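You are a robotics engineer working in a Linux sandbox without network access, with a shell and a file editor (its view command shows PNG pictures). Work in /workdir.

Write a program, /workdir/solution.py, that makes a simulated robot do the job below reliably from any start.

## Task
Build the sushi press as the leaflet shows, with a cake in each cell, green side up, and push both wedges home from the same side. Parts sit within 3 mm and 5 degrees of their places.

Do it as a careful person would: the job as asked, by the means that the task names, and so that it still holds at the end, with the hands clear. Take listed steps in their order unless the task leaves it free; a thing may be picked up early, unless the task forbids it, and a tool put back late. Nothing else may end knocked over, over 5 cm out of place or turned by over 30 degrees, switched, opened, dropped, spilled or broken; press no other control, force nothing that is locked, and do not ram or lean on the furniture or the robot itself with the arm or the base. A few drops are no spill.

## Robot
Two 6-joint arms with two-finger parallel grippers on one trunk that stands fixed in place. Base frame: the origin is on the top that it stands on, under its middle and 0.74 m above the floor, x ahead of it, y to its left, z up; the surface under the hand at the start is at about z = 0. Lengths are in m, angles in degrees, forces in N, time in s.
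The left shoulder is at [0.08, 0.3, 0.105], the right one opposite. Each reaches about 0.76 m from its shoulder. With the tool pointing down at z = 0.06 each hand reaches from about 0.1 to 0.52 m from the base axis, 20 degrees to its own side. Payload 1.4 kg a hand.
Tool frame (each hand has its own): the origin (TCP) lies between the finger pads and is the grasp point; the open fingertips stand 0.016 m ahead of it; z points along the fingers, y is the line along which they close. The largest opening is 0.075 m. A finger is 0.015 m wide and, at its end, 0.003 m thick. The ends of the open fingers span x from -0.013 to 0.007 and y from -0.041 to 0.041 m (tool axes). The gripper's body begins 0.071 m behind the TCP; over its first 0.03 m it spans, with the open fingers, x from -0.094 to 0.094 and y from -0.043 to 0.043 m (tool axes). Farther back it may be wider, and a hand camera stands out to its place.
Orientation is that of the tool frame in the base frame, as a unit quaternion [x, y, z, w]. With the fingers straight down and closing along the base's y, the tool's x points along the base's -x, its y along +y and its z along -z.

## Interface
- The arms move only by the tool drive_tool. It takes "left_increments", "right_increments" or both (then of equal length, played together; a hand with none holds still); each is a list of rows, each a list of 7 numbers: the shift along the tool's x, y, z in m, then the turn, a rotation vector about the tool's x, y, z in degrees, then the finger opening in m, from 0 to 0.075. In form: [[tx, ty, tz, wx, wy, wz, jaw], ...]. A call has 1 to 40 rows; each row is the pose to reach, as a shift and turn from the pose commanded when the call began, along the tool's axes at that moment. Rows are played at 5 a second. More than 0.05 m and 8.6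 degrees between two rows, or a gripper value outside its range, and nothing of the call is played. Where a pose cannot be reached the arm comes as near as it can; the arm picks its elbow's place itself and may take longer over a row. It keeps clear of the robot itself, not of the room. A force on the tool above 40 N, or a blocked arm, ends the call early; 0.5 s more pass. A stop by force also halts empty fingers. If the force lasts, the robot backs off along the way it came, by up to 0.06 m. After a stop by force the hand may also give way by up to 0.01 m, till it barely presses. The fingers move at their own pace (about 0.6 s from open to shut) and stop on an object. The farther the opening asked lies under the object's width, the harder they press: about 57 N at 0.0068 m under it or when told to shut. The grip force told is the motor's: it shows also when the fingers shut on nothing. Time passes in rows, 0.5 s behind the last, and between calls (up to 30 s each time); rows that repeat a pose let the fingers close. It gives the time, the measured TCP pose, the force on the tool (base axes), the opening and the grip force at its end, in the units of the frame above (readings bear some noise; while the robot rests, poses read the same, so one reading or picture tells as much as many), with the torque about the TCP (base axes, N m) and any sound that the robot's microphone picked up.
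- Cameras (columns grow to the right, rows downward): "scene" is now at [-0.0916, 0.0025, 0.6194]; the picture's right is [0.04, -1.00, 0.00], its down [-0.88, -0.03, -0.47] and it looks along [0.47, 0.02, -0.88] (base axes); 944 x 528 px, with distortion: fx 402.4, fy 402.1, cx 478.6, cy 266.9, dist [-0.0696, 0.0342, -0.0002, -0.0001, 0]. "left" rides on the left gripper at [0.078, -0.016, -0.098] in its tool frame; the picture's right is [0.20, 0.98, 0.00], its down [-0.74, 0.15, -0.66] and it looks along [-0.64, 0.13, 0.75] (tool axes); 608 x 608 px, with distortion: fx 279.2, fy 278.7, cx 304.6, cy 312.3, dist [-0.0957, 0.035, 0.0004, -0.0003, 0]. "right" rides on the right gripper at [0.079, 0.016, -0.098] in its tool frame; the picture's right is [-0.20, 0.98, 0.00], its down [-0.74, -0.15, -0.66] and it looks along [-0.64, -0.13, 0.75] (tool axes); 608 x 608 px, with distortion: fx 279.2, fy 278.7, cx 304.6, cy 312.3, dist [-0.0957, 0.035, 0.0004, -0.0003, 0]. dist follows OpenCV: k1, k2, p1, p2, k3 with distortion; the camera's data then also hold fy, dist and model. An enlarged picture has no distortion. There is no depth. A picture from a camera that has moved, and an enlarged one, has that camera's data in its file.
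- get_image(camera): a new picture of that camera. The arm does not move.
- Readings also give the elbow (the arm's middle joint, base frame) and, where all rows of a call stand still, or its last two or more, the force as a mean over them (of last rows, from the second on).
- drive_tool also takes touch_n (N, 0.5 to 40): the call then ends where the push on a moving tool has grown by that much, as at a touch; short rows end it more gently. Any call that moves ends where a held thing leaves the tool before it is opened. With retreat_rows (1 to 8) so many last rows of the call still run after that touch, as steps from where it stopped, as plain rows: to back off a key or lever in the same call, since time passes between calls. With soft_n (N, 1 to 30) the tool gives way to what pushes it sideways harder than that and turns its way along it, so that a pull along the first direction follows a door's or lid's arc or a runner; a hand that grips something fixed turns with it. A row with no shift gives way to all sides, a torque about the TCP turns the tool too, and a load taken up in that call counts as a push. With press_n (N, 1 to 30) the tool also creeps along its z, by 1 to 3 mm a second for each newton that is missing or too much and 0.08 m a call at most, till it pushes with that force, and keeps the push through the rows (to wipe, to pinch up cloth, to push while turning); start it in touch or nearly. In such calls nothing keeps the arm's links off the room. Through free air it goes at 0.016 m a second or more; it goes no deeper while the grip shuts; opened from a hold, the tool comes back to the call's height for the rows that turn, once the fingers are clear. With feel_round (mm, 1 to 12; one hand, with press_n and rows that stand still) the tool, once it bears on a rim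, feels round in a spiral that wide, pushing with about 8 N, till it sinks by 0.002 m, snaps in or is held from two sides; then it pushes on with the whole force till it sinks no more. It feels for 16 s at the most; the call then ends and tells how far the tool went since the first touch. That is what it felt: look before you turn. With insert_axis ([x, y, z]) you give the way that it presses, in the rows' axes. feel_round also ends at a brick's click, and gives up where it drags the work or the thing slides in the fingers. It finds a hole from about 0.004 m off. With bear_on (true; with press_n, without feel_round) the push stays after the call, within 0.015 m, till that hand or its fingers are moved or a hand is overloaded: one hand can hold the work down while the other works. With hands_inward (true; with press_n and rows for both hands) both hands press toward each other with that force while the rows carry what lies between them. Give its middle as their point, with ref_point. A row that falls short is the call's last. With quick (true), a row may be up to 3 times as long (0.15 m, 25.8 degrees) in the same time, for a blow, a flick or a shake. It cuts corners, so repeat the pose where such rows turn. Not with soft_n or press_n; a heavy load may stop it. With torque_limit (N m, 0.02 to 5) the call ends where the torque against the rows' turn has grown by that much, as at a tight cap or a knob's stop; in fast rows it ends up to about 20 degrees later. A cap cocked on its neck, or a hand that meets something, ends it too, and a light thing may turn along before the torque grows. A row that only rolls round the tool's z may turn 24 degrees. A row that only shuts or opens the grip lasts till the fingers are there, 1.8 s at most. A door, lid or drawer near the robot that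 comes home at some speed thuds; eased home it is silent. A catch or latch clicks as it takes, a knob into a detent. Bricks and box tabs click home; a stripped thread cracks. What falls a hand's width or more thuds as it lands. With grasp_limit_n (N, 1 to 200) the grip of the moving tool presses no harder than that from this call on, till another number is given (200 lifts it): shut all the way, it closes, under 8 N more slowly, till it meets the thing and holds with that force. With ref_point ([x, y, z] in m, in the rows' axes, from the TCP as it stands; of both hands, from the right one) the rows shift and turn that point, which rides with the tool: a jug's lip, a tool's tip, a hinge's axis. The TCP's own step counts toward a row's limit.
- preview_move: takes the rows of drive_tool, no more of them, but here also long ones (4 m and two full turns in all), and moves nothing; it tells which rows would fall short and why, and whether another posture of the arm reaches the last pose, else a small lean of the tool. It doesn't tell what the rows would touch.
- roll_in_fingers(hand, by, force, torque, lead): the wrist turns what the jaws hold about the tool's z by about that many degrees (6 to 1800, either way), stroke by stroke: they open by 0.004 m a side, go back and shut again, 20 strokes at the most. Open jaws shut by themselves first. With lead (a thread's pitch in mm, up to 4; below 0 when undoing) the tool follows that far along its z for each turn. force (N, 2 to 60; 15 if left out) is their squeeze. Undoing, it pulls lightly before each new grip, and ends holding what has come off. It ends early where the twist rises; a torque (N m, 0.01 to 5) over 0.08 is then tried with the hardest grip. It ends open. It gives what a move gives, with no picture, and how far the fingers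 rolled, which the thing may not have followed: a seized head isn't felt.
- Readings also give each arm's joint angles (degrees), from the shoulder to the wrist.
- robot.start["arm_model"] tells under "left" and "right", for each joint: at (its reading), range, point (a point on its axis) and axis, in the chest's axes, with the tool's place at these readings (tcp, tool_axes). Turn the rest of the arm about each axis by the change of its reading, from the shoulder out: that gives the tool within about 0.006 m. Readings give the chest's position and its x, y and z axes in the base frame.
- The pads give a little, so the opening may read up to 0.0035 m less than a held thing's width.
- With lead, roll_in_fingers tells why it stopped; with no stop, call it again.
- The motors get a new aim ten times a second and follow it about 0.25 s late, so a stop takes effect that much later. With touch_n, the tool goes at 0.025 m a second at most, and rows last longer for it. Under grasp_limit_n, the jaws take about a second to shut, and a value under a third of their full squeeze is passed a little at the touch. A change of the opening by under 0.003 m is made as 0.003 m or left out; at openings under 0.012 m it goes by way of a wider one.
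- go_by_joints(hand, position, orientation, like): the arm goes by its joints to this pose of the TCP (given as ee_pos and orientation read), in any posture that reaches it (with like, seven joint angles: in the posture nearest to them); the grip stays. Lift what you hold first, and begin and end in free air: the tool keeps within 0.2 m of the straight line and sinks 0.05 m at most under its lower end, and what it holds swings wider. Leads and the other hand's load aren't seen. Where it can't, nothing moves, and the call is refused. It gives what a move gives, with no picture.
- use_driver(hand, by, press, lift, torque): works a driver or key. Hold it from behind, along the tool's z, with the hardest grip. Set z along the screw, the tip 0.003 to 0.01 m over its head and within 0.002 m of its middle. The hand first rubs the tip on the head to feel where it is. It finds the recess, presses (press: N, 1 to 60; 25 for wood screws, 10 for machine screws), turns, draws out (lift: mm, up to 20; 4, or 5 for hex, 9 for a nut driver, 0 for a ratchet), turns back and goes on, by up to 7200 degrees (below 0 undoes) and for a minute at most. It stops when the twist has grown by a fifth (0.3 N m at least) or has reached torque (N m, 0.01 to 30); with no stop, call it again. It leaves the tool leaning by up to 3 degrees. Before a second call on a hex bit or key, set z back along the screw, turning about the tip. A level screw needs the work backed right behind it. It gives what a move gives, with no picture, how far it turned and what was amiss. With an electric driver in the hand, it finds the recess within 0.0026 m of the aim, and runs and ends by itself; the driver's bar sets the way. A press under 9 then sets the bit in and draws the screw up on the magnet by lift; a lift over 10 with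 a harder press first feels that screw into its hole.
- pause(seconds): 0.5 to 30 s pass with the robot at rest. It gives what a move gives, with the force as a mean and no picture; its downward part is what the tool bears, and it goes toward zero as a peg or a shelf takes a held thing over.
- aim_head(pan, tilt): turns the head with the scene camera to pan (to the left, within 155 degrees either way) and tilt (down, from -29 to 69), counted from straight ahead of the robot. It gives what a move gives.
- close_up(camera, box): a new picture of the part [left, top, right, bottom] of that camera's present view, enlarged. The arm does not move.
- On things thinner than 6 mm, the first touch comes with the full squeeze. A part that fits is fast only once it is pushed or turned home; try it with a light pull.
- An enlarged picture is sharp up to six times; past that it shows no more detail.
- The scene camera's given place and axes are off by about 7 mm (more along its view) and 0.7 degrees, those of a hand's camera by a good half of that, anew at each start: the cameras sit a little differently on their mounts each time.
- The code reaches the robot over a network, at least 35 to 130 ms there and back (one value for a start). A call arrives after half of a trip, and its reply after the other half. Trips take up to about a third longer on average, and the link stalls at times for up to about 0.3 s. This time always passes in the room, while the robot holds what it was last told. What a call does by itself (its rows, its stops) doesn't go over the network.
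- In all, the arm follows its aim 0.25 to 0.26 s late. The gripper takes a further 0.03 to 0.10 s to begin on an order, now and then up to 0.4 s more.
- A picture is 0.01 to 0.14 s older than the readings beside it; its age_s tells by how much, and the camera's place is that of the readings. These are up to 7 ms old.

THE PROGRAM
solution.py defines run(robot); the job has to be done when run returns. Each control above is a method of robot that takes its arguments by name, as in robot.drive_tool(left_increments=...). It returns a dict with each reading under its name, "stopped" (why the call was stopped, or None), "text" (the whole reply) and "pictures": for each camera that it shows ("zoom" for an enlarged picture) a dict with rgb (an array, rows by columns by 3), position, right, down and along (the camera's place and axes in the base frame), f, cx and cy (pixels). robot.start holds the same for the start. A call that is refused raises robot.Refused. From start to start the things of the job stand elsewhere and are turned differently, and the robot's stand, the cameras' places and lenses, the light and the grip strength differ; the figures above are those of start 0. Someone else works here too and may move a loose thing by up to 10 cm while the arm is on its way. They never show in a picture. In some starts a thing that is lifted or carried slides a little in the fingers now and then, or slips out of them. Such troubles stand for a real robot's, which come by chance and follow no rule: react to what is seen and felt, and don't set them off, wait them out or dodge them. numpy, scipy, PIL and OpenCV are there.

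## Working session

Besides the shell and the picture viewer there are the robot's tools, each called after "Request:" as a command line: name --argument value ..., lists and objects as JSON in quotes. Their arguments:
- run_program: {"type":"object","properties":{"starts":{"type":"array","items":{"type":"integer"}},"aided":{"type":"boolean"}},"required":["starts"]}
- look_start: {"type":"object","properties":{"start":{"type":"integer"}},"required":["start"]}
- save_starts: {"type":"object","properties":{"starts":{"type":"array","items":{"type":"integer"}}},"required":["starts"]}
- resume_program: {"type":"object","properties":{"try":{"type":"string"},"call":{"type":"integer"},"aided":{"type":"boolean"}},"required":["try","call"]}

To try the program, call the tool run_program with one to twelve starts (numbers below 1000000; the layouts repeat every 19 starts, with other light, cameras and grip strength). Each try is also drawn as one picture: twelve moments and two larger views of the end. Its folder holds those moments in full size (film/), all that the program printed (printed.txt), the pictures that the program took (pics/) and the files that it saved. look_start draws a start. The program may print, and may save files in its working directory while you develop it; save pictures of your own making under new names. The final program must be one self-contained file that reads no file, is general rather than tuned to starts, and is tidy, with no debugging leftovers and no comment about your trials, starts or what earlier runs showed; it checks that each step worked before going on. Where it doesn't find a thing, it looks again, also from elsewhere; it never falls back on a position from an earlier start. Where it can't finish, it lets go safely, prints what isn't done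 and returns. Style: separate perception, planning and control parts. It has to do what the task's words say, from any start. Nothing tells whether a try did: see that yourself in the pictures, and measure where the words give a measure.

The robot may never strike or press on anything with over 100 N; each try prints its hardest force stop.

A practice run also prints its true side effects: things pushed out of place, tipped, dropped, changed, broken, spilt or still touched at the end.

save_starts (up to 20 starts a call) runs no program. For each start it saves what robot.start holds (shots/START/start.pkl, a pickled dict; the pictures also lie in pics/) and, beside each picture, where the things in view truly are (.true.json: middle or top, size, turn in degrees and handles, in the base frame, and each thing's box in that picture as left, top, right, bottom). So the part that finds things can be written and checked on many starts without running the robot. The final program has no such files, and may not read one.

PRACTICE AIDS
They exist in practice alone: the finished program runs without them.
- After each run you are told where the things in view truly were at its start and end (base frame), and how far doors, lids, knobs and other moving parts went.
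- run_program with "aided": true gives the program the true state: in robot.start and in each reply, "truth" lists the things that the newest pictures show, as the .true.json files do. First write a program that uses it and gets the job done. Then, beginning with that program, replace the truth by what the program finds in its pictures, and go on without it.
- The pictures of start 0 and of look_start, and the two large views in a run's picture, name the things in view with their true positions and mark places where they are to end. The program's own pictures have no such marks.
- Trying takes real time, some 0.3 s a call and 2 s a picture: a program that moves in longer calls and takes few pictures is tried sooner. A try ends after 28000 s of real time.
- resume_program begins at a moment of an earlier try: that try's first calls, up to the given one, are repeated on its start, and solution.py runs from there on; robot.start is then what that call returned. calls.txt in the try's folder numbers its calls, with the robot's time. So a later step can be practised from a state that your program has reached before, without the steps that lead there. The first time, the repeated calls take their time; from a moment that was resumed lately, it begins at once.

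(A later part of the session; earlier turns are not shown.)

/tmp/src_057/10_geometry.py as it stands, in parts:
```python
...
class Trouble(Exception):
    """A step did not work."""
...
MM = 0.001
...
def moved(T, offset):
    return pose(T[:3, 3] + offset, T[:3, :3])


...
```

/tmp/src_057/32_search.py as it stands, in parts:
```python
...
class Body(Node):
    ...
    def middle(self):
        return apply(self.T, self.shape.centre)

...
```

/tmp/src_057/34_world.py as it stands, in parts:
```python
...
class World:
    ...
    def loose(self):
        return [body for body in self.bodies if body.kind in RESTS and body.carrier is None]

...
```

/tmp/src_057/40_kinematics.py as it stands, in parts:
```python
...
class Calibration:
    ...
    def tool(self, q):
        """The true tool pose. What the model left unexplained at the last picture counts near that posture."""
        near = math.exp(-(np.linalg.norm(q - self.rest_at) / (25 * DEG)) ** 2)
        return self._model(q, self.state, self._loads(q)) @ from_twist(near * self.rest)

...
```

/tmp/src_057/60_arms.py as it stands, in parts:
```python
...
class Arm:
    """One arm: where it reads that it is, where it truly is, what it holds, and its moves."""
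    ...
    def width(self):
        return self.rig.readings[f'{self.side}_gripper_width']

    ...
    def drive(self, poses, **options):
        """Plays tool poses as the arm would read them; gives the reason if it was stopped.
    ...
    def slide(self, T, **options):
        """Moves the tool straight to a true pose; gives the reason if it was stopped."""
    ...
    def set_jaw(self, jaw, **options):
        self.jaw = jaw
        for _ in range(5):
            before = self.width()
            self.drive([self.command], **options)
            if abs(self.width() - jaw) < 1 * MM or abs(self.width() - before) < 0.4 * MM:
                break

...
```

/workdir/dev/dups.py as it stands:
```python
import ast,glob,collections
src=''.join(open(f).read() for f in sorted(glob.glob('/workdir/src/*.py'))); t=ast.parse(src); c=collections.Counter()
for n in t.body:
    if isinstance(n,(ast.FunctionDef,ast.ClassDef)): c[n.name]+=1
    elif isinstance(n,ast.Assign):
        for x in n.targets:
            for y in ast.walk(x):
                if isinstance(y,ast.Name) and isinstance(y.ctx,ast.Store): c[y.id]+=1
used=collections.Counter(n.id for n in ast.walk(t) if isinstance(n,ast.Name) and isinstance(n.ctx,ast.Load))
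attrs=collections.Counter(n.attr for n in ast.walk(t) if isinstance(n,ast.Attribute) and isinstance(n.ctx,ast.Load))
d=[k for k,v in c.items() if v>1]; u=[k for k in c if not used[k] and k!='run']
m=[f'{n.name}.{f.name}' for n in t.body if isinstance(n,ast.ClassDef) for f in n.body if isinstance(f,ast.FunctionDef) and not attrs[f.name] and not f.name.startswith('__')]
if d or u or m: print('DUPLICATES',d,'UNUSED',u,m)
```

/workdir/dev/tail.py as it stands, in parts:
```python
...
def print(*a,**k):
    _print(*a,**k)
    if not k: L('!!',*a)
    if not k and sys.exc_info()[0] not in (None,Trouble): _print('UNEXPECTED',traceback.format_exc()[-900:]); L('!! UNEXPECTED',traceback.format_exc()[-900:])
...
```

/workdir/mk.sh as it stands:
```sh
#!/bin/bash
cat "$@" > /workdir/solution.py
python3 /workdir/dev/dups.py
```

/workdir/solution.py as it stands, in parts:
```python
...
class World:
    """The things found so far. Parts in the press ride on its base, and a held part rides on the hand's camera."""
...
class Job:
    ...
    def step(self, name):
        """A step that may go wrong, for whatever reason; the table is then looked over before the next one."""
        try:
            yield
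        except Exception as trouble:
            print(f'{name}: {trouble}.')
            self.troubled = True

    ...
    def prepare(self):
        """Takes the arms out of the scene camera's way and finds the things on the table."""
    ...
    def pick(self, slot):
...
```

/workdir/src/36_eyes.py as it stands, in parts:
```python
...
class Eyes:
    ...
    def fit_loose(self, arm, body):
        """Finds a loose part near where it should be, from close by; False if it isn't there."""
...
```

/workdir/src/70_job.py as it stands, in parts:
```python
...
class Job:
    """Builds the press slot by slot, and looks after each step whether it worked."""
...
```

View /workdir/dev/a.png

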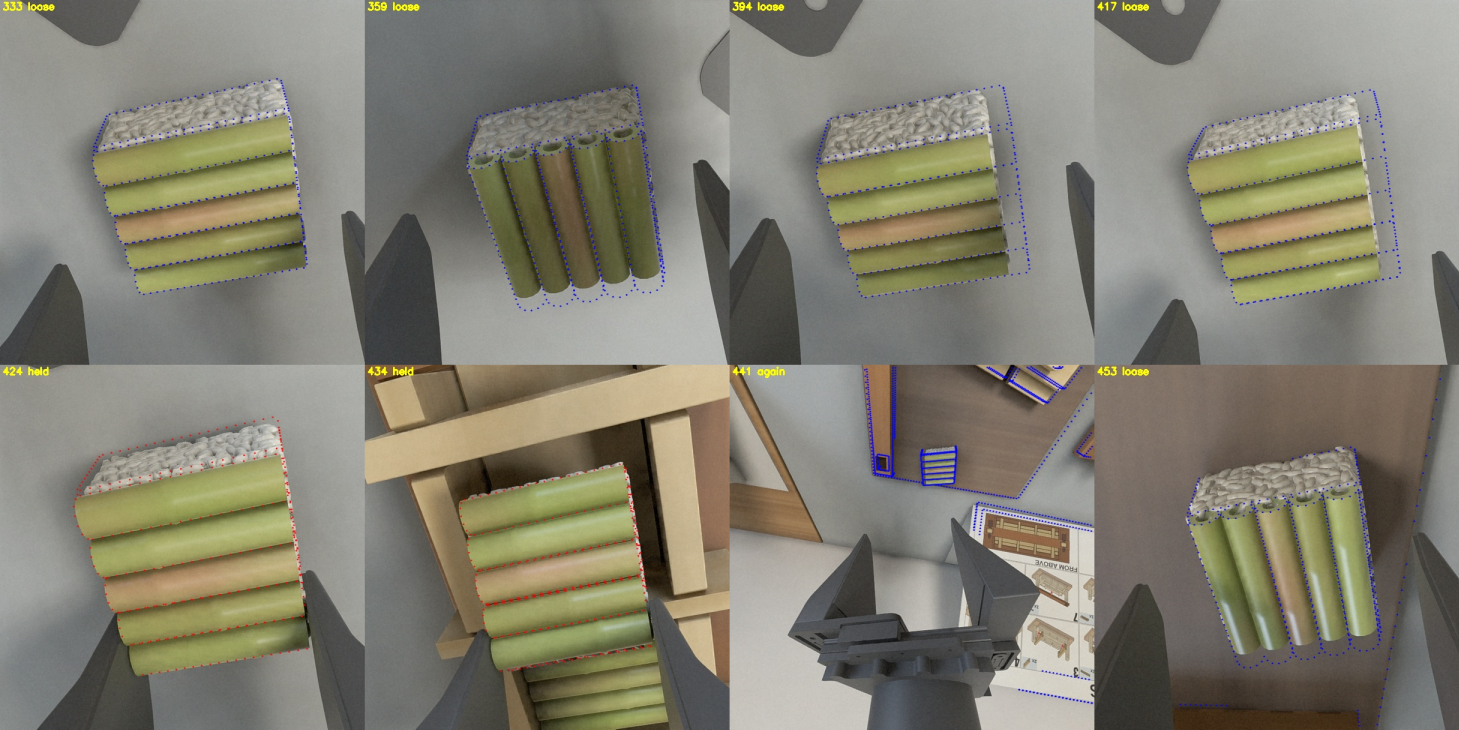

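```bash
cd /workdir; ls dev runs | tr '\n' ' ' | cut -c1-1500
```

```text
dev: __pycache__ a.png b.png bf.py bf2.py c1.py c2.py c3.py cake.py cal6.pkl calls.py cc.py cc2.py cc3.py ce.py ce2.py cg.py cg2.py cg3.py col.pkl cs.py d1.py dups.py ed.py f1.py f2.py f3.py f4.py f5.py f6.py f7.py fake.py feat.pkl fl.sh fr.py g1.py gv.py hw.py k1.py lf.py lg.sh lib.py m0.png m1.png m1.py m2.png off.py op.py p1.py p2.py patch.py patch0.py pics.py pmodels.py press_views.pkl q.py q2.py q3.py r1.py r2.py r3.py replay.py resume.txt rs.py rw.py s1.py s2.py s3.py sc.py show.sh sr.py ss.py st.py sv.py sv1.py sv2.py sv3.py sv4.py sv5.py t1.py t101.py t2.py t3.py t4.py t5.py t6.py t7.py t71.py tail.py tcake.py theld.py tile.py tl.py tplan.py tvis.py vlib.py w1.py w2.py w3.py wedge.py wrap.py wt.py  runs: 002_start3 003_start10 004_start3 005_start6 006_start6 007_start6 008_start6 009_start0 010_start1 011_start1 012_start1 013_start1 014_start1 015_start1 016_start1 017_start1 018_start1 019_start1 020_start1 021_start1 022_start1 023_start1 024_start1 025_start1 026_start2 026_start4 027_start4 027_start5 027_start6 028_start4 029_start0 029_start1 029_start3 029_start4 030_start1 031_start1 032_start1 033_start1 034_start1 034_start2 034_start3 034_start4 035_start0 035_start10 035_start7 035_start8 036_start0 036_start1 036_start10 036_start2 037_start11 037_start12 037_start13 037_start14 037_start15 037_start16 037_start17 037_start18 037_start9 038_start0 038_start12 038_start16 038_start17 039_start17 040_start17 041_start17 042_start17 043_start17 044_start17
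```

```bash
cd /workdir; cat dev/patch0.py; python - <<'E'
import collections,numpy as np
rows=[l.split() for l in open('/tmp/soft.txt')]
by=collections.defaultdict(list)
for r in rows:
    w,N=map(float,r[-1].split('/')); by[r[3]].append(N)
for k,v in by.items(): print(k,len(v),np.histogram(v,[0,1.5,2,2.5,3,3.5,4,4.5,5,9])[0])
E
for r in 039 040 041 042 043 044; do echo $r; cut -c1-250 runs/${r}_start17/printed.txt | head -14; done
```

```text
for s,t in zip(job.world.slots,leaflet_slots()):
    b,v=s.body,s.visit; s.__dict__.update(t.__dict__); s.body=b; s.visit=v
job.troubled=False
1.0 150 [42 42 40 22  1  1  1  1  0]
1.5 187 [29 34 52 46 17  4  3  1  1]
2.0 86 [ 8 13 32 22  5  6  0  0  0]
039
42.6>42.6(4.5) 44.5>44.5(2.8) 45.2>41.8(4.2) 46.4>42.6(4.2) 48.3>42.9(3.7) 46.7>44.1(3.6) 46.4>42.9(2.9) 43.3>43.3(3.4) 45.2>42.9(4.7) 45.2>42.2(4.1) 46.4>42.9(3.5) 46.4>42.6(3.2) 41.8>41.8(3.9) 46.0>43.7(3.3)
040
041
042
043
044
```

```bash
cd /workdir; cat > dev/patch.py <<'E'
job.troubled=False
def exp(self,width):
    opening=self.jaw
    for i in range(18):
        lim=(1.0,1.5,2.0)[i//6]; seq=[]
        self.jaw=width-8*MM
        for _ in range(3):
            t=self.rig.readings['time_s']; self.drive([self.command],grasp_limit_n=lim)
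            seq.append('%.1fs %.1f/%.1f'%(self.rig.readings['time_s']-t,self.width()/MM,self.rig.readings[self.side+'_gripper_force']))
        print(lim,*seq,sep='  ')
        self.set_jaw(opening-i%3*MM)
    self.slide(moved(self.tool(),0.04*Z))
    job.eyes.fit_loose(self,extra_body[0])
    Job.fill=lambda s:False; Job.leave=lambda s:None
    for s in job.world.slots: s.moves=99
    raise Trouble('done')
extra_body=[min((b for b in job.world.loose() if b.kind=='cake'),key=lambda b:b.middle()[0])]
Arm.shut_softly=exp
E
echo "/workdir/runs/061_start92 328" > dev/resume.txt; ./mk.sh src/*.py dev/tail.py
```

```text
(no output)
```

Request:
resume_program --try "061_start92" --call 328 --aided true

```text
start 92: the program ran to its end; ended at 741 s after 83 calls; force stops 0; side effects: none; picture: runs/062_start92/film.png
truly, at the start (base frame, m): sushi press base middle [0.327, -0.038, 0.07], turned -89.0 degrees; long mould wall middle [0.229, 0.27, 0.03], turned -88.0 degrees; thick end wall middle [0.344, 0.421, 0.025], turned -76.0 degrees; thin divider middle [0.386, 0.306, 0.027], turned 2.0 degrees; long mould wall middle [0.287, 0.272, 0.03], turned -88.0 degrees; thick end wall middle [0.216, -0.077, 0.019], turned -75.0 degrees; thin divider middle [0.388, 0.246, 0.027], turned 2.0 degrees; knotweed sushi cake middle [0.435, -0.195, 0.02], turned 161.0 degrees; knotweed sushi cake middle [0.105, -0.161, 0.015], turned -133.0 degrees; knotweed sushi cake middle [0.383, -0.27, 0.023], turned 2.0 degrees; pressing lid middle [0.299, -0.33, 0.027], turned -104.0 degrees; cross bar middle [0.315, -0.45, 0.015], turned 0.0 degrees; wedge middle [0.295, -0.53, 0.01], turned -80.0 degrees; wedge middle [0.068, -0.463, 0.01], turned 61.0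 degrees; sushi mould board middle [0.329, 0.273, 0.008], turned -88.0 degrees; sushi cake board middle [0.315, -0.342, 0.004], turned -90.0 degrees
truly, at the end (base frame, m): sushi press base middle [0.327, -0.038, 0.07], turned -89.0 degrees; long mould wall middle [0.361, -0.037, 0.044], turned -89.0 degrees; thick end wall middle [0.326, 0.048, 0.047], turned 1.0 degrees; thin divider middle [0.328, -0.066, 0.047], turned 1.0 degrees; long mould wall middle [0.294, -0.038, 0.044], turned 91.0 degrees; thick end wall middle [0.329, -0.124, 0.047], turned -179.0 degrees; thin divider middle [0.327, -0.009, 0.047], turned 1.0 degrees; knotweed sushi cake middle [0.326, 0.018, 0.043], turned 91.0 degrees; knotweed sushi cake middle [0.104, -0.16, 0.015], turned -132.0 degrees; knotweed sushi cake middle [0.33, -0.038, 0.043], turned 90.0 degrees; pressing lid middle [0.299, -0.33, 0.027], turned -104.0 degrees; cross bar middle [0.315, -0.45, 0.015], turned 0.0 degrees; wedge middle [0.068, -0.463, 0.01], turned 61.0 degrees; sushi cake board middle [0.315, -0.342, 0.004], turned -90.0 degrees
1.0  2.1s 46.7/1.5  0.8s 46.7/1.2  0.9s 46.7/1.4
1.0  2.1s 49.0/1.5  0.8s 49.0/1.9  0.8s 49.0/0.8
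1.0  2.2s 48.3/1.3  0.9s 48.3/1.1  0.8s 48.2/0.8
1.0  2.0s 48.6/2.0  0.8s 48.6/2.2  0.9s 48.6/1.7
1.0  2.0s 49.8/2.1  0.9s 49.8/1.3  0.8s 49.8/1.0
1.0  2.1s 48.0/1.7  0.8s 48.0/2.0  0.9s 48.0/2.1
1.5  2.0s 47.4/2.5  0.9s 47.4/2.2  0.8s 47.4/1.9
1.5  2.0s 49.8/1.4  0.8s 49.8/1.9  0.9s 49.8/1.6
1.5  2.1s 48.0/2.0  0.8s 47.8/1.4  0.8s 48.0/2.0
1.5  2.0s 47.4/2.6  0.9s 47.4/1.9  0.8s 47.4/2.6
1.5  2.0s 49.8/1.8  0.8s 49.6/1.5  0.9s 49.8/2.0
1.5  2.1s 48.2/1.9  0.8s 48.0/1.8  0.8s 47.8/1.8
2.0  2.0s 48.3/2.1  0.9s 48.3/1.7  0.8s 48.3/1.9
2.0  2.0s 49.8/1.9  0.8s 49.8/2.2  0.8s 49.8/1.2
2.0  2.0s 48.2/1.9  1.0s 48.0/2.2  0.8s 48.2/1.6
2.0  2.0s 47.5/3.1  0.9s 47.5/1.7  0.8s 47.4/1.8
2.0  2.2s 49.6/1.8  0.8s 49.4/1.0  0.9s 49.6/2.3
2.0  2.1s 48.0/2.9  0.9s 47.8/2.4  0.8s 47.8/1.8
The right cake: done.
Not in place: right cake, lid, bar, left wedge, right wedge.
JUDGE FAIL right cake unseen; lid [291. -33. -50.] t0; bar [412. -19. -88.] t0; left wedge [ 542. -262. -110.] t0; right wedge [ 369.  -36. -110.] t0 wedges -262.1 -36.3
```

```bash
cd /workdir; grep "061_start92" /tmp/soft.txt; sed -i 's/lim=(1.0,1.5,2.0)\[i\/\/6\]/lim=(2.5,3.0,3.5,4.0)[i\/\/6]/; s/range(18)/range(24)/; s/width-8\*MM/width-7*MM/' dev/patch.py
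```

```text
061_start92 281 r 1.0 49.1/0.9 49.1/0.2
061_start92 284 r 1.5 43.8/2.7 43.8/3.1
061_start92 310 r 1.0 39.5/2.9 39.5/2.7
061_start92 337 r 1.0 46.7/1.4 46.7/1.0
061_start92 340 r 1.5 41.0/8.2 36.5/0.9 35.5/6.3 35.8/6.2
061_start92 398 r 1.0 42.9/0.5 42.9/0.5
061_start92 421 r 1.0 41.9/1.0 41.9/0.9
061_start92 457 r 1.0 40.6/3.5 40.3/2.0
```

Request:
resume_program --try "061_start92" --call 328 --aided true

```text
start 92: the program ran to its end; ended at 778 s after 107 calls; force stops 0; side effects: sushi cake1 broken; picture: runs/063_start92/film.png
truly, at the start (base frame, m): sushi press base middle [0.327, -0.038, 0.07], turned -89.0 degrees; long mould wall middle [0.229, 0.27, 0.03], turned -88.0 degrees; thick end wall middle [0.344, 0.421, 0.025], turned -76.0 degrees; thin divider middle [0.386, 0.306, 0.027], turned 2.0 degrees; long mould wall middle [0.287, 0.272, 0.03], turned -88.0 degrees; thick end wall middle [0.216, -0.077, 0.019], turned -75.0 degrees; thin divider middle [0.388, 0.246, 0.027], turned 2.0 degrees; knotweed sushi cake middle [0.435, -0.195, 0.02], turned 161.0 degrees; knotweed sushi cake middle [0.105, -0.161, 0.015], turned -133.0 degrees; knotweed sushi cake middle [0.383, -0.27, 0.023], turned 2.0 degrees; pressing lid middle [0.299, -0.33, 0.027], turned -104.0 degrees; cross bar middle [0.315, -0.45, 0.015], turned 0.0 degrees; wedge middle [0.295, -0.53, 0.01], turned -80.0 degrees; wedge middle [0.068, -0.463, 0.01], turned 61.0 degrees; sushi mould board middle [0.329, 0.273, 0.008], turned -88.0 degrees; sushi cake board middle [0.315, -0.342, 0.004], turned -90.0 degrees
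truly, at the end (base frame, m): sushi press base middle [0.327, -0.038, 0.07], turned -89.0 degrees; long mould wall middle [0.361, -0.037, 0.044], turned -89.0 degrees; thick end wall middle [0.326, 0.048, 0.047], turned 1.0 degrees; thin divider middle [0.328, -0.066, 0.047], turned 1.0 degrees; long mould wall middle [0.294, -0.038, 0.044], turned 91.0 degrees; thick end wall middle [0.329, -0.124, 0.047], turned -179.0 degrees; thin divider middle [0.327, -0.009, 0.047], turned 1.0 degrees; knotweed sushi cake middle [0.326, 0.018, 0.043], turned 91.0 degrees; knotweed sushi cake middle [0.103, -0.161, 0.015], turned -132.0 degrees; knotweed sushi cake middle [0.33, -0.038, 0.043], turned 90.0 degrees; pressing lid middle [0.299, -0.33, 0.027], turned -104.0 degrees; cross bar middle [0.315, -0.45, 0.015], turned 0.0 degrees; wedge middle [0.068, -0.463, 0.01], turned 61.0 degrees; sushi cake board middle [0.315, -0.342, 0.004], turned -90.0 degrees
2.5  2.6s 43.4/2.7  0.8s 43.4/3.3  0.9s 43.4/3.4
2.5  2.9s 42.7/3.6  0.9s 42.7/3.7  0.8s 42.7/4.0
2.5  2.8s 43.8/2.6  0.9s 43.8/2.4  0.9s 43.8/2.3
2.5  2.1s 44.6/2.0  1.0s 44.6/2.3  0.8s 44.6/2.7
2.5  2.0s 46.1/1.9  0.9s 46.1/2.0  1.2s 42.7/3.7
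2.5  2.6s 43.5/3.1  0.8s 43.5/2.4  0.9s 43.5/3.8
3.0  2.0s 45.1/2.1  0.9s 45.1/1.9  0.8s 45.1/2.1
3.0  2.3s 45.1/8.1  0.7s 42.4/4.1  0.8s 42.4/3.8
3.0  2.8s 44.2/2.2  0.9s 44.2/2.5  0.8s 44.2/2.0
3.0  2.7s 43.2/2.8  0.8s 43.2/3.8  0.9s 43.2/3.2
3.0  2.3s 44.2/2.8  0.8s 44.2/2.5  0.9s 44.2/3.0
3.0  2.9s 43.8/2.6  0.9s 43.8/2.2  1.0s 43.8/1.9
3.5  2.2s 44.6/1.9  0.9s 44.6/2.0  0.8s 44.6/1.6
3.5  2.1s 44.6/2.8  0.8s 44.5/1.8  0.9s 44.5/2.6
3.5  2.0s 45.3/11.4  0.9s 44.5/4.8  0.8s 44.0/2.7
3.5  2.0s 44.8/2.3  0.9s 44.6/2.3  0.8s 44.6/2.2
3.5  2.0s 46.2/2.0  0.9s 42.2/3.8  0.8s 42.2/4.0
3.5  2.3s 45.1/2.6  1.0s 41.8/4.5  0.8s 41.8/4.7
4.0  1.8s 45.4/2.0  0.8s 43.2/1.1  1.3s 43.0/2.2
4.0  2.2s 43.4/2.6  0.9s 43.2/1.8  0.8s 43.2/1.6
4.0  2.7s 42.6/2.1  0.8s 42.6/2.3  0.9s 42.7/2.1
4.0  2.0s 41.9/6.0  0.9s 41.3/2.0  0.9s 41.3/1.7
4.0  2.7s 41.9/2.0  0.8s 41.8/1.0  0.8s 41.8/1.6
4.0  2.4s 42.4/1.3  0.8s 42.2/1.2  0.9s 42.4/1.9
The right cake: done.
Not in place: right cake, lid, bar, left wedge, right wedge.
JUDGE FAIL right cake unseen; lid [291. -33. -50.] t0; bar [412. -19. -88.] t0; left wedge [ 542. -262. -110.] t0; right wedge [ 298. -262. -110.] t0 wedges -262.1 -262.1
```

```bash
cd /workdir; cp dev/patch0.py dev/patch.py; cat > dev/exp.py <<'E'

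_SET=[(2.5,7),(3.0,6),(2.0,7)]
_loose=World.loose
World.loose=lambda s:[b for b in _loose(s) if not getattr(b,'done',False)]
class _Done(BaseException): pass
def _exp(self,width):
    opening=self.jaw; lim,depth=_SET[_k[0]]; out=[]; f=open('exp.txt','a')
    for i in range(30):
        self.jaw=width-depth*MM; seq=[]
        for _ in range(5):
            before=self.width(); self.drive([self.command],grasp_limit_n=lim)
            seq.append('%.1f/%.1f'%(self.width()/MM,self.rig.readings[self.side+'_gripper_force']))
            if abs(self.width()-before)<0.4*MM: break
        print(lim,depth,round(width/MM),*seq,file=f,flush=True); out.append(width-self.width())
        self.set_jaw(opening-i%3*MM)
    self.slide(moved(self.tool(),0.04*Z))
    b=min((b for b in _job[0].world.loose() if b.kind=='cake'),key=lambda b:np.linalg.norm(b.middle()-self.tool()[:3,3])); b.done=True
    print(_SET[_k[0]],self.side,round(width/MM),'at',b.middle()[:2].round(2).tolist(),'squeeze',np.percentile(np.array(out)/MM,[0,20,50,80,100]).round(1))
    raise _Done
Arm.shut_softly=_exp; _k=[0]
def _build(self):
    self.prepare()
    slot=next(s for s in self.world.slots if s.kind=='cake')
    for _ in range(7):
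        try:
            with self.step('x'): self.pick(slot)
        except _Done:
            _k[0]+=1
            if _k[0]==3: return
Job.build=_build
_judge=lambda r:None
E
./mk.sh src/*.py dev/tail.py dev/exp.py; tail -5 solution.py
```

```text
        except _Done:
            _k[0]+=1
            if _k[0]==3: return
Job.build=_build
_judge=lambda r:None
```

Request:
run_program --starts '[92,76,65,53,63,49,81,94]' --aided true

```text
start 92: the program ran to its end; ended at 682 s after 405 calls; force stops 0; side effects: sushi cake1 broken; picture: runs/064_start92/film.png
truly, at the start (base frame, m): sushi press base middle [0.327, -0.038, 0.07], turned -89.0 degrees; long mould wall middle [0.229, 0.27, 0.03], turned -88.0 degrees; thick end wall middle [0.344, 0.421, 0.025], turned -76.0 degrees; thin divider middle [0.386, 0.306, 0.027], turned 2.0 degrees; long mould wall middle [0.287, 0.272, 0.03], turned -88.0 degrees; thick end wall middle [0.216, -0.077, 0.019], turned -75.0 degrees; thin divider middle [0.388, 0.246, 0.027], turned 2.0 degrees; knotweed sushi cake middle [0.435, -0.195, 0.02], turned 161.0 degrees; knotweed sushi cake middle [0.105, -0.161, 0.015], turned -133.0 degrees; knotweed sushi cake middle [0.383, -0.27, 0.023], turned 2.0 degrees; pressing lid middle [0.299, -0.33, 0.027], turned -104.0 degrees; cross bar middle [0.315, -0.45, 0.015], turned 0.0 degrees; wedge middle [0.295, -0.53, 0.01], turned -80.0 degrees; wedge middle [0.068, -0.463, 0.01], turned 61.0 degrees; sushi mould board middle [0.329, 0.273, 0.008], turned -88.0 degrees; sushi cake board middle [0.315, -0.342, 0.004], turned -90.0 degrees
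truly, at the end (base frame, m): sushi press base middle [0.327, -0.038, 0.07], turned -89.0 degrees; long mould wall middle [0.229, 0.27, 0.03], turned -88.0 degrees; thick end wall middle [0.344, 0.421, 0.025], turned -76.0 degrees; thin divider middle [0.386, 0.306, 0.027], turned 2.0 degrees; long mould wall middle [0.287, 0.272, 0.03], turned -88.0 degrees; thick end wall middle [0.216, -0.077, 0.019], turned -75.0 degrees; thin divider middle [0.388, 0.246, 0.027], turned 2.0 degrees; knotweed sushi cake middle [0.431, -0.205, 0.022], turned 163.0 degrees; knotweed sushi cake middle [0.104, -0.162, 0.015], turned -132.0 degrees; knotweed sushi cake middle [0.381, -0.268, 0.023], turned 2.0 degrees; pressing lid middle [0.299, -0.33, 0.027], turned -104.0 degrees; cross bar middle [0.315, -0.45, 0.015], turned 0.0 degrees; wedge middle [0.295, -0.53, 0.01], turned -80.0 degrees; wedge middle [0.068, -0.463, 0.01], turned 61.0 degrees; blue tea bowl middle [0.073, -0.738, 0.023], turned -90.0 degrees; side-handled teapot middle [0.028, -0.853, 0.031], turned -90.0 degrees
x: the fingers met something on their way to the cake.
(2.5, 7) right 45 at [0.38, -0.27] squeeze [3.7 4.4 6.  6.8 7.1]
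(3.0, 6) right 50 at [0.1, -0.16] squeeze [4.6 5.5 6.1 6.6 7.8]
(2.0, 7) right 45 at [0.44, -0.2] squeeze [2.8 4.4 4.9 5.8 6.8]
Not in place: far long wall, near long wall, left end wall, right end wall, left divider, right divider, middle cake, left cake, right cake, lid, bar, left wedge, right wedge.

start 76: the program ran to its end; ended at 562 s after 369 calls; force stops 0; side effects: sushi cake1 broken; sushi cake2 broken; picture: runs/064_start76/film.png
truly, at the start (base frame, m): sushi press base middle [0.328, 0.007, 0.07], turned -85.0 degrees; long mould wall middle [0.208, 0.323, 0.03], turned -89.0 degrees; thick end wall middle [0.151, 0.34, 0.005], turned -98.0 degrees; thin divider middle [0.366, 0.355, 0.027], turned 1.0 degrees; long mould wall middle [0.266, 0.324, 0.03], turned -89.0 degrees; thick end wall middle [0.505, 0.342, 0.019], turned 73.0 degrees; thin divider middle [0.367, 0.295, 0.027], turned 1.0 degrees; knotweed sushi cake middle [0.211, -0.082, 0.015], turned -108.0 degrees; knotweed sushi cake middle [0.177, -0.329, 0.023], turned -164.0 degrees; knotweed sushi cake middle [0.228, -0.48, 0.015], turned 92.0 degrees; pressing lid middle [0.301, -0.252, 0.027], turned -92.0 degrees; cross bar middle [0.318, -0.399, 0.015], turned -2.0 degrees; wedge middle [0.438, -0.075, 0.01], turned 171.0 degrees; wedge middle [0.232, -0.2, 0.018], turned 128.0 degrees; sushi cake board middle [0.322, -0.291, 0.004], turned -92.0 degrees; sushi mould board middle [0.308, 0.325, 0.008], turned -89.0 degrees
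truly, at the end (base frame, m): sushi press base middle [0.328, 0.007, 0.07], turned -85.0 degrees; long mould wall middle [0.208, 0.323, 0.03], turned -89.0 degrees; thick end wall middle [0.151, 0.34, 0.005], turned -98.0 degrees; thin divider middle [0.366, 0.355, 0.027], turned 1.0 degrees; long mould wall middle [0.266, 0.324, 0.03], turned -89.0 degrees; thick end wall middle [0.505, 0.342, 0.019], turned 73.0 degrees; thin divider middle [0.367, 0.295, 0.027], turned 1.0 degrees; knotweed sushi cake middle [0.209, -0.083, 0.015], turned -108.0 degrees; knotweed sushi cake middle [0.177, -0.322, 0.023], turned -163.0 degrees; knotweed sushi cake middle [0.228, -0.48, 0.015], turned 91.0 degrees; pressing lid middle [0.301, -0.252, 0.027], turned -92.0 degrees; cross bar middle [0.318, -0.399, 0.015], turned -2.0 degrees; wedge middle [0.438, -0.075, 0.01], turned 171.0 degrees; wedge middle [0.232, -0.2, 0.018], turned 128.0 degrees; blue tea bowl middle [-0.023, -0.72, 0.023], turned -90.0 degrees; blue tea bowl middle [0.073, -0.688, 0.023], turned -90.0 degrees
(2.5, 7) right 45 at [0.23, -0.48] squeeze [6.3 6.8 7.5 8.2 8.7]
x: the fingers met something on their way to the cake.
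(3.0, 6) right 45 at [0.18, -0.33] squeeze [4.4 6.3 6.9 7.5 7.8]
(2.0, 7) right 45 at [0.21, -0.08] squeeze [3.5 3.8 5.3 6.3 6.6]
Not in place: far long wall, near long wall, left end wall, right end wall, left divider, right divider, middle cake, left cake, right cake, lid, bar, left wedge, right wedge.

start 65: the program ran to its end; ended at 526 s after 340 calls; force stops 0; side effects: sushi cake1 broken; picture: runs/064_start65/film.png
truly, at the start (base frame, m): sushi press base middle [0.376, -0.029, 0.07], turned -90.0 degrees; long mould wall middle [0.288, 0.273, 0.03], turned -86.0 degrees; thick end wall middle [0.489, 0.453, 0.005], turned -161.0 degrees; thin divider middle [0.444, 0.313, 0.027], turned 4.0 degrees; long mould wall middle [0.346, 0.277, 0.03], turned -86.0 degrees; thick end wall middle [0.18, 0.079, 0.019], turned 2.0 degrees; thin divider middle [0.448, 0.253, 0.027], turned 4.0 degrees; knotweed sushi cake middle [0.206, -0.125, 0.015], turned 129.0 degrees; knotweed sushi cake middle [0.219, -0.292, 0.023], turned 180.0 degrees; knotweed sushi cake middle [0.436, -0.223, 0.023], turned 15.0 degrees; pressing lid middle [0.343, -0.304, 0.027], turned -90.0 degrees; cross bar middle [0.418, -0.518, 0.007], turned 6.0 degrees; wedge middle [0.233, -0.186, 0.01], turned 85.0 degrees; wedge middle [0.483, -0.435, 0.018], turned -126.0 degrees; sushi mould board middle [0.388, 0.28, 0.008], turned -86.0 degrees; sushi cake board middle [0.365, -0.342, 0.004], turned -90.0 degrees
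truly, at the end (base frame, m): sushi press base middle [0.376, -0.029, 0.07], turned -90.0 degrees; long mould wall middle [0.288, 0.273, 0.03], turned -86.0 degrees; thick end wall middle [0.489, 0.453, 0.005], turned -161.0 degrees; thin divider middle [0.444, 0.313, 0.027], turned 4.0 degrees; long mould wall middle [0.346, 0.277, 0.03], turned -86.0 degrees; thick end wall middle [0.18, 0.079, 0.019], turned 2.0 degrees; thin divider middle [0.448, 0.253, 0.027], turned 4.0 degrees; knotweed sushi cake middle [0.206, -0.126, 0.015], turned 129.0 degrees; knotweed sushi cake middle [0.221, -0.29, 0.023], turned 179.0 degrees; knotweed sushi cake middle [0.437, -0.221, 0.023], turned 15.0 degrees; pressing lid middle [0.343, -0.304, 0.027], turned -90.0 degrees; cross bar middle [0.418, -0.518, 0.007], turned 6.0 degrees; wedge middle [0.233, -0.186, 0.01], turned 85.0 degrees; wedge middle [0.483, -0.435, 0.018], turned -126.0 degrees; blue tea bowl middle [0.027, -0.77, 0.023], turned -90.0 degrees; blue tea bowl middle [0.123, -0.738, 0.023], turned -90.0 degrees
(2.5, 7) right 45 at [0.21, -0.13] squeeze [0.2 0.2 1.3 2.6 5.3]
(3.0, 6) right 45 at [0.23, -0.3] squeeze [4.5 6.1 7.2 7.5 7.7]
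(2.0, 7) right 45 at [0.44, -0.23] squeeze [3.2 3.7 5.4 6.1 6.4]
Not in place: far long wall, near long wall, left end wall, right end wall, left divider, right divider, middle cake, left cake, right cake, lid, bar, left wedge, right wedge.

start 53: the program ran to its end; ended at 568 s after 374 calls; force stops 0; side effects: sushi cake0 broken; picture: runs/064_start53/film.png
truly, at the start (base frame, m): sushi press base middle [0.375, -0.04, 0.07], turned -90.0 degrees; long mould wall middle [0.273, 0.249, 0.03], turned -88.0 degrees; thick end wall middle [0.515, 0.387, 0.025], turned 3.0 degrees; thin divider middle [0.429, 0.285, 0.027], turned 2.0 degrees; long mould wall middle [0.331, 0.251, 0.03], turned -88.0 degrees; thick end wall middle [0.244, 0.051, 0.019], turned -149.0 degrees; thin divider middle [0.432, 0.225, 0.027], turned 2.0 degrees; knotweed sushi cake middle [0.231, -0.053, 0.015], turned 12.0 degrees; knotweed sushi cake middle [0.444, -0.399, 0.023], turned 81.0 degrees; knotweed sushi cake middle [0.159, -0.211, 0.019], turned -59.0 degrees; pressing lid middle [0.292, -0.258, 0.027], turned -24.0 degrees; cross bar middle [0.293, -0.537, 0.007], turned 4.0 degrees; wedge middle [0.49, -0.341, 0.016], turned -64.0 degrees; wedge middle [0.296, -0.41, 0.018], turned 75.0 degrees; sushi mould board middle [0.373, 0.253, 0.008], turned -88.0 degrees; sushi cake board middle [0.327, -0.34, 0.004], turned -93.0 degrees
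truly, at the end (base frame, m): sushi press base middle [0.375, -0.04, 0.07], turned -90.0 degrees; long mould wall middle [0.273, 0.249, 0.03], turned -88.0 degrees; thick end wall middle [0.515, 0.387, 0.025], turned 3.0 degrees; thin divider middle [0.429, 0.285, 0.027], turned 2.0 degrees; long mould wall middle [0.331, 0.251, 0.03], turned -88.0 degrees; thick end wall middle [0.244, 0.051, 0.019], turned -149.0 degrees; thin divider middle [0.432, 0.225, 0.027], turned 2.0 degrees; knotweed sushi cake middle [0.232, -0.053, 0.015], turned 12.0 degrees; knotweed sushi cake middle [0.444, -0.4, 0.023], turned 81.0 degrees; knotweed sushi cake middle [0.17, -0.207, 0.02], turned -60.0 degrees; pressing lid middle [0.292, -0.258, 0.027], turned -24.0 degrees; cross bar middle [0.293, -0.537, 0.007], turned 4.0 degrees; wedge middle [0.491, -0.342, 0.015], turned -63.0 degrees; wedge middle [0.296, -0.41, 0.018], turned 75.0 degrees; blue tea bowl middle [0.027, -0.77, 0.023], turned -90.0 degrees; blue tea bowl middle [0.123, -0.738, 0.023], turned -90.0 degrees
(2.5, 7) left 45 at [0.15, -0.22] squeeze [4.  4.4 5.4 6.4 7.4]
(3.0, 6) left 45 at [0.23, -0.06] squeeze [3.2 5.3 6.  6.8 7.4]
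(2.0, 7) right 45 at [0.44, -0.41] squeeze [3.1 3.5 5.  6.  7. ]
Not in place: far long wall, near long wall, left end wall, right end wall, left divider, right divider, middle cake, left cake, right cake, lid, bar, left wedge, right wedge.

start 63: the program ran to its end; ended at 589 s after 376 calls; force stops 0; side effects: sushi cake1 broken; picture: runs/064_start63/film.png
truly, at the start (base frame, m): sushi press base middle [0.375, -0.04, 0.07], turned -90.0 degrees; long mould wall middle [0.285, 0.267, 0.03], turned -84.0 degrees; thick end wall middle [0.169, 0.342, 0.019], turned -130.0 degrees; thin divider middle [0.439, 0.313, 0.027], turned 6.0 degrees; long mould wall middle [0.343, 0.273, 0.03], turned -84.0 degrees; thick end wall middle [0.254, 0.054, 0.019], turned -90.0 degrees; thin divider middle [0.445, 0.253, 0.027], turned 6.0 degrees; knotweed sushi cake middle [0.141, -0.132, 0.015], turned -119.0 degrees; knotweed sushi cake middle [0.485, -0.258, 0.023], turned 176.0 degrees; knotweed sushi cake middle [0.263, -0.537, 0.015], turned -102.0 degrees; pressing lid middle [0.353, -0.298, 0.027], turned -91.0 degrees; cross bar middle [0.373, -0.445, 0.015], turned -1.0 degrees; wedge middle [0.265, -0.134, 0.01], turned 46.0 degrees; wedge middle [0.466, -0.123, 0.01], turned -177.0 degrees; sushi mould board middle [0.385, 0.277, 0.008], turned -84.0 degrees; sushi cake board middle [0.375, -0.337, 0.004], turned -91.0 degrees
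truly, at the end (base frame, m): sushi press base middle [0.375, -0.04, 0.07], turned -90.0 degrees; long mould wall middle [0.285, 0.267, 0.03], turned -84.0 degrees; thick end wall middle [0.169, 0.342, 0.019], turned -130.0 degrees; thin divider middle [0.439, 0.313, 0.027], turned 6.0 degrees; long mould wall middle [0.343, 0.273, 0.03], turned -84.0 degrees; thick end wall middle [0.254, 0.054, 0.019], turned -90.0 degrees; thin divider middle [0.445, 0.253, 0.027], turned 6.0 degrees; knotweed sushi cake middle [0.142, -0.133, 0.015], turned -119.0 degrees; knotweed sushi cake middle [0.485, -0.257, 0.023], turned 176.0 degrees; knotweed sushi cake middle [0.264, -0.538, 0.015], turned -102.0 degrees; pressing lid middle [0.354, -0.298, 0.027], turned -91.0 degrees; cross bar middle [0.373, -0.445, 0.015], turned -1.0 degrees; wedge middle [0.265, -0.134, 0.01], turned 46.0 degrees; wedge middle [0.466, -0.123, 0.01], turned -177.0 degrees; blue tea bowl middle [0.027, -0.77, 0.023], turned -90.0 degrees; blue tea bowl middle [0.123, -0.738, 0.023], turned -90.0 degrees
(2.5, 7) left 45 at [0.14, -0.14] squeeze [0.2 1.7 4.3 6.6 8.1]
(3.0, 6) right 45 at [0.48, -0.26] squeeze [3.2 5.9 7.  7.4 7.8]
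(2.0, 7) right 45 at [0.26, -0.54] squeeze [3.2 3.6 5.5 6.  7.8]
Not in place: far long wall, near long wall, left end wall, right end wall, left divider, right divider, middle cake, left cake, right cake, lid, bar, left wedge, right wedge.

start 49: the program ran to its end; ended at 605 s after 394 calls; force stops 0; side effects: sushi cake0 broken; sushi cake2 broken; picture: runs/064_start49/film.png
truly, at the start (base frame, m): sushi press base middle [0.375, 0.06, 0.07], turned -90.0 degrees; long mould wall middle [0.264, 0.355, 0.03], turned -91.0 degrees; thick end wall middle [0.34, 0.561, 0.019], turned -39.0 degrees; thin divider middle [0.423, 0.382, 0.027], turned -1.0 degrees; long mould wall middle [0.322, 0.354, 0.03], turned -91.0 degrees; thick end wall middle [0.48, 0.246, 0.027], turned 60.0 degrees; thin divider middle [0.422, 0.322, 0.027], turned -1.0 degrees; knotweed sushi cake middle [0.248, -0.108, 0.022], turned 16.0 degrees; knotweed sushi cake middle [0.219, 0.131, 0.015], turned 165.0 degrees; knotweed sushi cake middle [0.359, -0.459, 0.015], turned -170.0 degrees; pressing lid middle [0.346, -0.177, 0.027], turned -96.0 degrees; cross bar middle [0.365, -0.35, 0.015], turned 0.0 degrees; wedge middle [0.53, -0.266, 0.015], turned -46.0 degrees; wedge middle [0.429, -0.404, 0.01], turned -92.0 degrees; sushi cake board middle [0.365, -0.242, 0.004], turned -90.0 degrees; sushi mould board middle [0.364, 0.353, 0.008], turned -91.0 degrees
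truly, at the end (base frame, m): sushi press base middle [0.375, 0.06, 0.07], turned -90.0 degrees; long mould wall middle [0.264, 0.355, 0.03], turned -91.0 degrees; thick end wall middle [0.34, 0.561, 0.019], turned -39.0 degrees; thin divider middle [0.423, 0.382, 0.027], turned -1.0 degrees; long mould wall middle [0.322, 0.354, 0.03], turned -91.0 degrees; thick end wall middle [0.48, 0.246, 0.027], turned 60.0 degrees; thin divider middle [0.422, 0.322, 0.027], turned -1.0 degrees; knotweed sushi cake middle [0.249, -0.105, 0.022], turned 16.0 degrees; knotweed sushi cake middle [0.218, 0.131, 0.015], turned 165.0 degrees; knotweed sushi cake middle [0.361, -0.459, 0.015], turned -171.0 degrees; pressing lid middle [0.346, -0.177, 0.027], turned -96.0 degrees; cross bar middle [0.365, -0.35, 0.015], turned 0.0 degrees; wedge middle [0.531, -0.266, 0.015], turned -46.0 degrees; wedge middle [0.429, -0.404, 0.01], turned -92.0 degrees; blue tea bowl middle [0.027, -0.67, 0.023], turned -90.0 degrees; blue tea bowl middle [0.123, -0.638, 0.023], turned -90.0 degrees
(2.5, 7) right 45 at [0.24, -0.11] squeeze [3.7 6.1 6.8 7.6 9.2]
(3.0, 6) right 45 at [0.35, -0.46] squeeze [4.2 6.1 6.6 7.1 7.6]
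(2.0, 7) left 50 at [0.21, 0.13] squeeze [0.1 1.  2.5 5.8 6.6]
Not in place: far long wall, near long wall, left end wall, right end wall, left divider, right divider, middle cake, left cake, right cake, lid, bar, left wedge, right wedge.

start 81: the program ran to its end; ended at 552 s after 352 calls; force stops 0; side effects: none; picture: runs/064_start81/film.png
truly, at the start (base frame, m): sushi press base middle [0.376, -0.03, 0.07], turned -88.0 degrees; long mould wall middle [0.266, 0.27, 0.03], turned -79.0 degrees; thick end wall middle [0.434, 0.419, 0.027], turned 175.0 degrees; thin divider middle [0.415, 0.329, 0.027], turned 11.0 degrees; long mould wall middle [0.323, 0.281, 0.03], turned -79.0 degrees; thick end wall middle [0.471, 0.309, 0.027], turned 5.0 degrees; thin divider middle [0.426, 0.271, 0.027], turned 11.0 degrees; knotweed sushi cake middle [0.235, -0.287, 0.023], turned -28.0 degrees; knotweed sushi cake middle [0.257, -0.161, 0.015], turned -61.0 degrees; knotweed sushi cake middle [0.275, -0.377, 0.023], turned 95.0 degrees; pressing lid middle [0.358, -0.276, 0.027], turned 82.0 degrees; cross bar middle [0.172, -0.461, 0.013], turned -4.0 degrees; wedge middle [0.484, -0.458, 0.018], turned -122.0 degrees; wedge middle [0.464, -0.301, 0.018], turned 82.0 degrees; sushi mould board middle [0.364, 0.289, 0.008], turned -79.0 degrees; sushi cake board middle [0.365, -0.342, 0.004], turned -90.0 degrees
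truly, at the end (base frame, m): sushi press base middle [0.376, -0.03, 0.07], turned -88.0 degrees; long mould wall middle [0.266, 0.27, 0.03], turned -79.0 degrees; thick end wall middle [0.434, 0.419, 0.027], turned 175.0 degrees; thin divider middle [0.415, 0.329, 0.027], turned 11.0 degrees; long mould wall middle [0.323, 0.281, 0.03], turned -79.0 degrees; thick end wall middle [0.471, 0.309, 0.027], turned 5.0 degrees; thin divider middle [0.426, 0.271, 0.027], turned 11.0 degrees; knotweed sushi cake middle [0.235, -0.288, 0.023], turned -28.0 degrees; knotweed sushi cake middle [0.257, -0.16, 0.015], turned -61.0 degrees; knotweed sushi cake middle [0.275, -0.376, 0.023], turned 95.0 degrees; pressing lid middle [0.358, -0.276, 0.027], turned 82.0 degrees; cross bar middle [0.172, -0.461, 0.013], turned -4.0 degrees; wedge middle [0.484, -0.458, 0.018], turned -122.0 degrees; wedge middle [0.464, -0.301, 0.018], turned 82.0 degrees; blue tea bowl middle [0.027, -0.77, 0.023], turned -90.0 degrees; blue tea bowl middle [0.123, -0.738, 0.023], turned -90.0 degrees
(2.5, 7) right 45 at [0.27, -0.38] squeeze [0.4 2.1 4.2 6.1 8. ]
(3.0, 6) right 45 at [0.23, -0.29] squeeze [0.1 1.1 2.1 5.8 6.8]
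(2.0, 7) right 50 at [0.26, -0.16] squeeze [0.1 1.  2.3 5.1 8.6]
Not in place: far long wall, near long wall, left end wall, right end wall, left divider, right divider, middle cake, left cake, right cake, lid, bar, left wedge, right wedge.

start 94: the program ran to its end; ended at 613 s after 397 calls; force stops 0; side effects: sushi cake2 broken; picture: runs/064_start94/film.png
truly, at the start (base frame, m): sushi press base middle [0.377, -0.033, 0.07], turned -87.0 degrees; long mould wall middle [0.266, 0.296, 0.03], turned -93.0 degrees; thick end wall middle [0.432, 0.404, 0.027], turned 1.0 degrees; thin divider middle [0.426, 0.316, 0.027], turned -3.0 degrees; long mould wall middle [0.324, 0.292, 0.03], turned -93.0 degrees; thick end wall middle [0.487, 0.118, 0.023], turned -77.0 degrees; thin divider middle [0.422, 0.257, 0.027], turned -3.0 degrees; knotweed sushi cake middle [0.201, -0.101, 0.015], turned -82.0 degrees; knotweed sushi cake middle [0.257, -0.326, 0.023], turned -92.0 degrees; knotweed sushi cake middle [0.147, -0.191, 0.015], turned 143.0 degrees; pressing lid middle [0.343, -0.304, 0.027], turned -90.0 degrees; cross bar middle [0.279, -0.519, 0.007], turned 155.0 degrees; wedge middle [0.486, -0.136, 0.01], turned 54.0 degrees; wedge middle [0.473, -0.347, 0.018], turned -123.0 degrees; sushi mould board middle [0.366, 0.29, 0.008], turned -93.0 degrees; sushi cake board middle [0.365, -0.342, 0.004], turned -90.0 degrees
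truly, at the end (base frame, m): sushi press base middle [0.377, -0.033, 0.07], turned -87.0 degrees; long mould wall middle [0.266, 0.296, 0.03], turned -93.0 degrees; thick end wall middle [0.432, 0.404, 0.027], turned 1.0 degrees; thin divider middle [0.426, 0.316, 0.027], turned -3.0 degrees; long mould wall middle [0.324, 0.292, 0.03], turned -93.0 degrees; thick end wall middle [0.487, 0.118, 0.023], turned -77.0 degrees; thin divider middle [0.422, 0.257, 0.027], turned -3.0 degrees; knotweed sushi cake middle [0.201, -0.101, 0.015], turned -82.0 degrees; knotweed sushi cake middle [0.257, -0.325, 0.023], turned -92.0 degrees; knotweed sushi cake middle [0.145, -0.193, 0.015], turned 143.0 degrees; pressing lid middle [0.343, -0.304, 0.027], turned -90.0 degrees; cross bar middle [0.279, -0.519, 0.007], turned 155.0 degrees; wedge middle [0.486, -0.136, 0.01], turned 54.0 degrees; wedge middle [0.473, -0.347, 0.018], turned -123.0 degrees; blue tea bowl middle [0.027, -0.77, 0.023], turned -90.0 degrees; blue tea bowl middle [0.123, -0.738, 0.023], turned -90.0 degrees
(2.5, 7) left 45 at [0.14, -0.2] squeeze [4.4 6.  6.8 7.6 8.3]
(3.0, 6) right 50 at [0.26, -0.33] squeeze [0.1 0.9 1.4 2.4 5.9]
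(2.0, 7) left 45 at [0.2, -0.11] squeeze [2.9 3.3 5.2 6.  6.8]
Not in place: far long wall, near long wall, left end wall, right end wall, left divider, right divider, middle cake, left cake, right cake, lid, bar, left wedge, right wedge.
```

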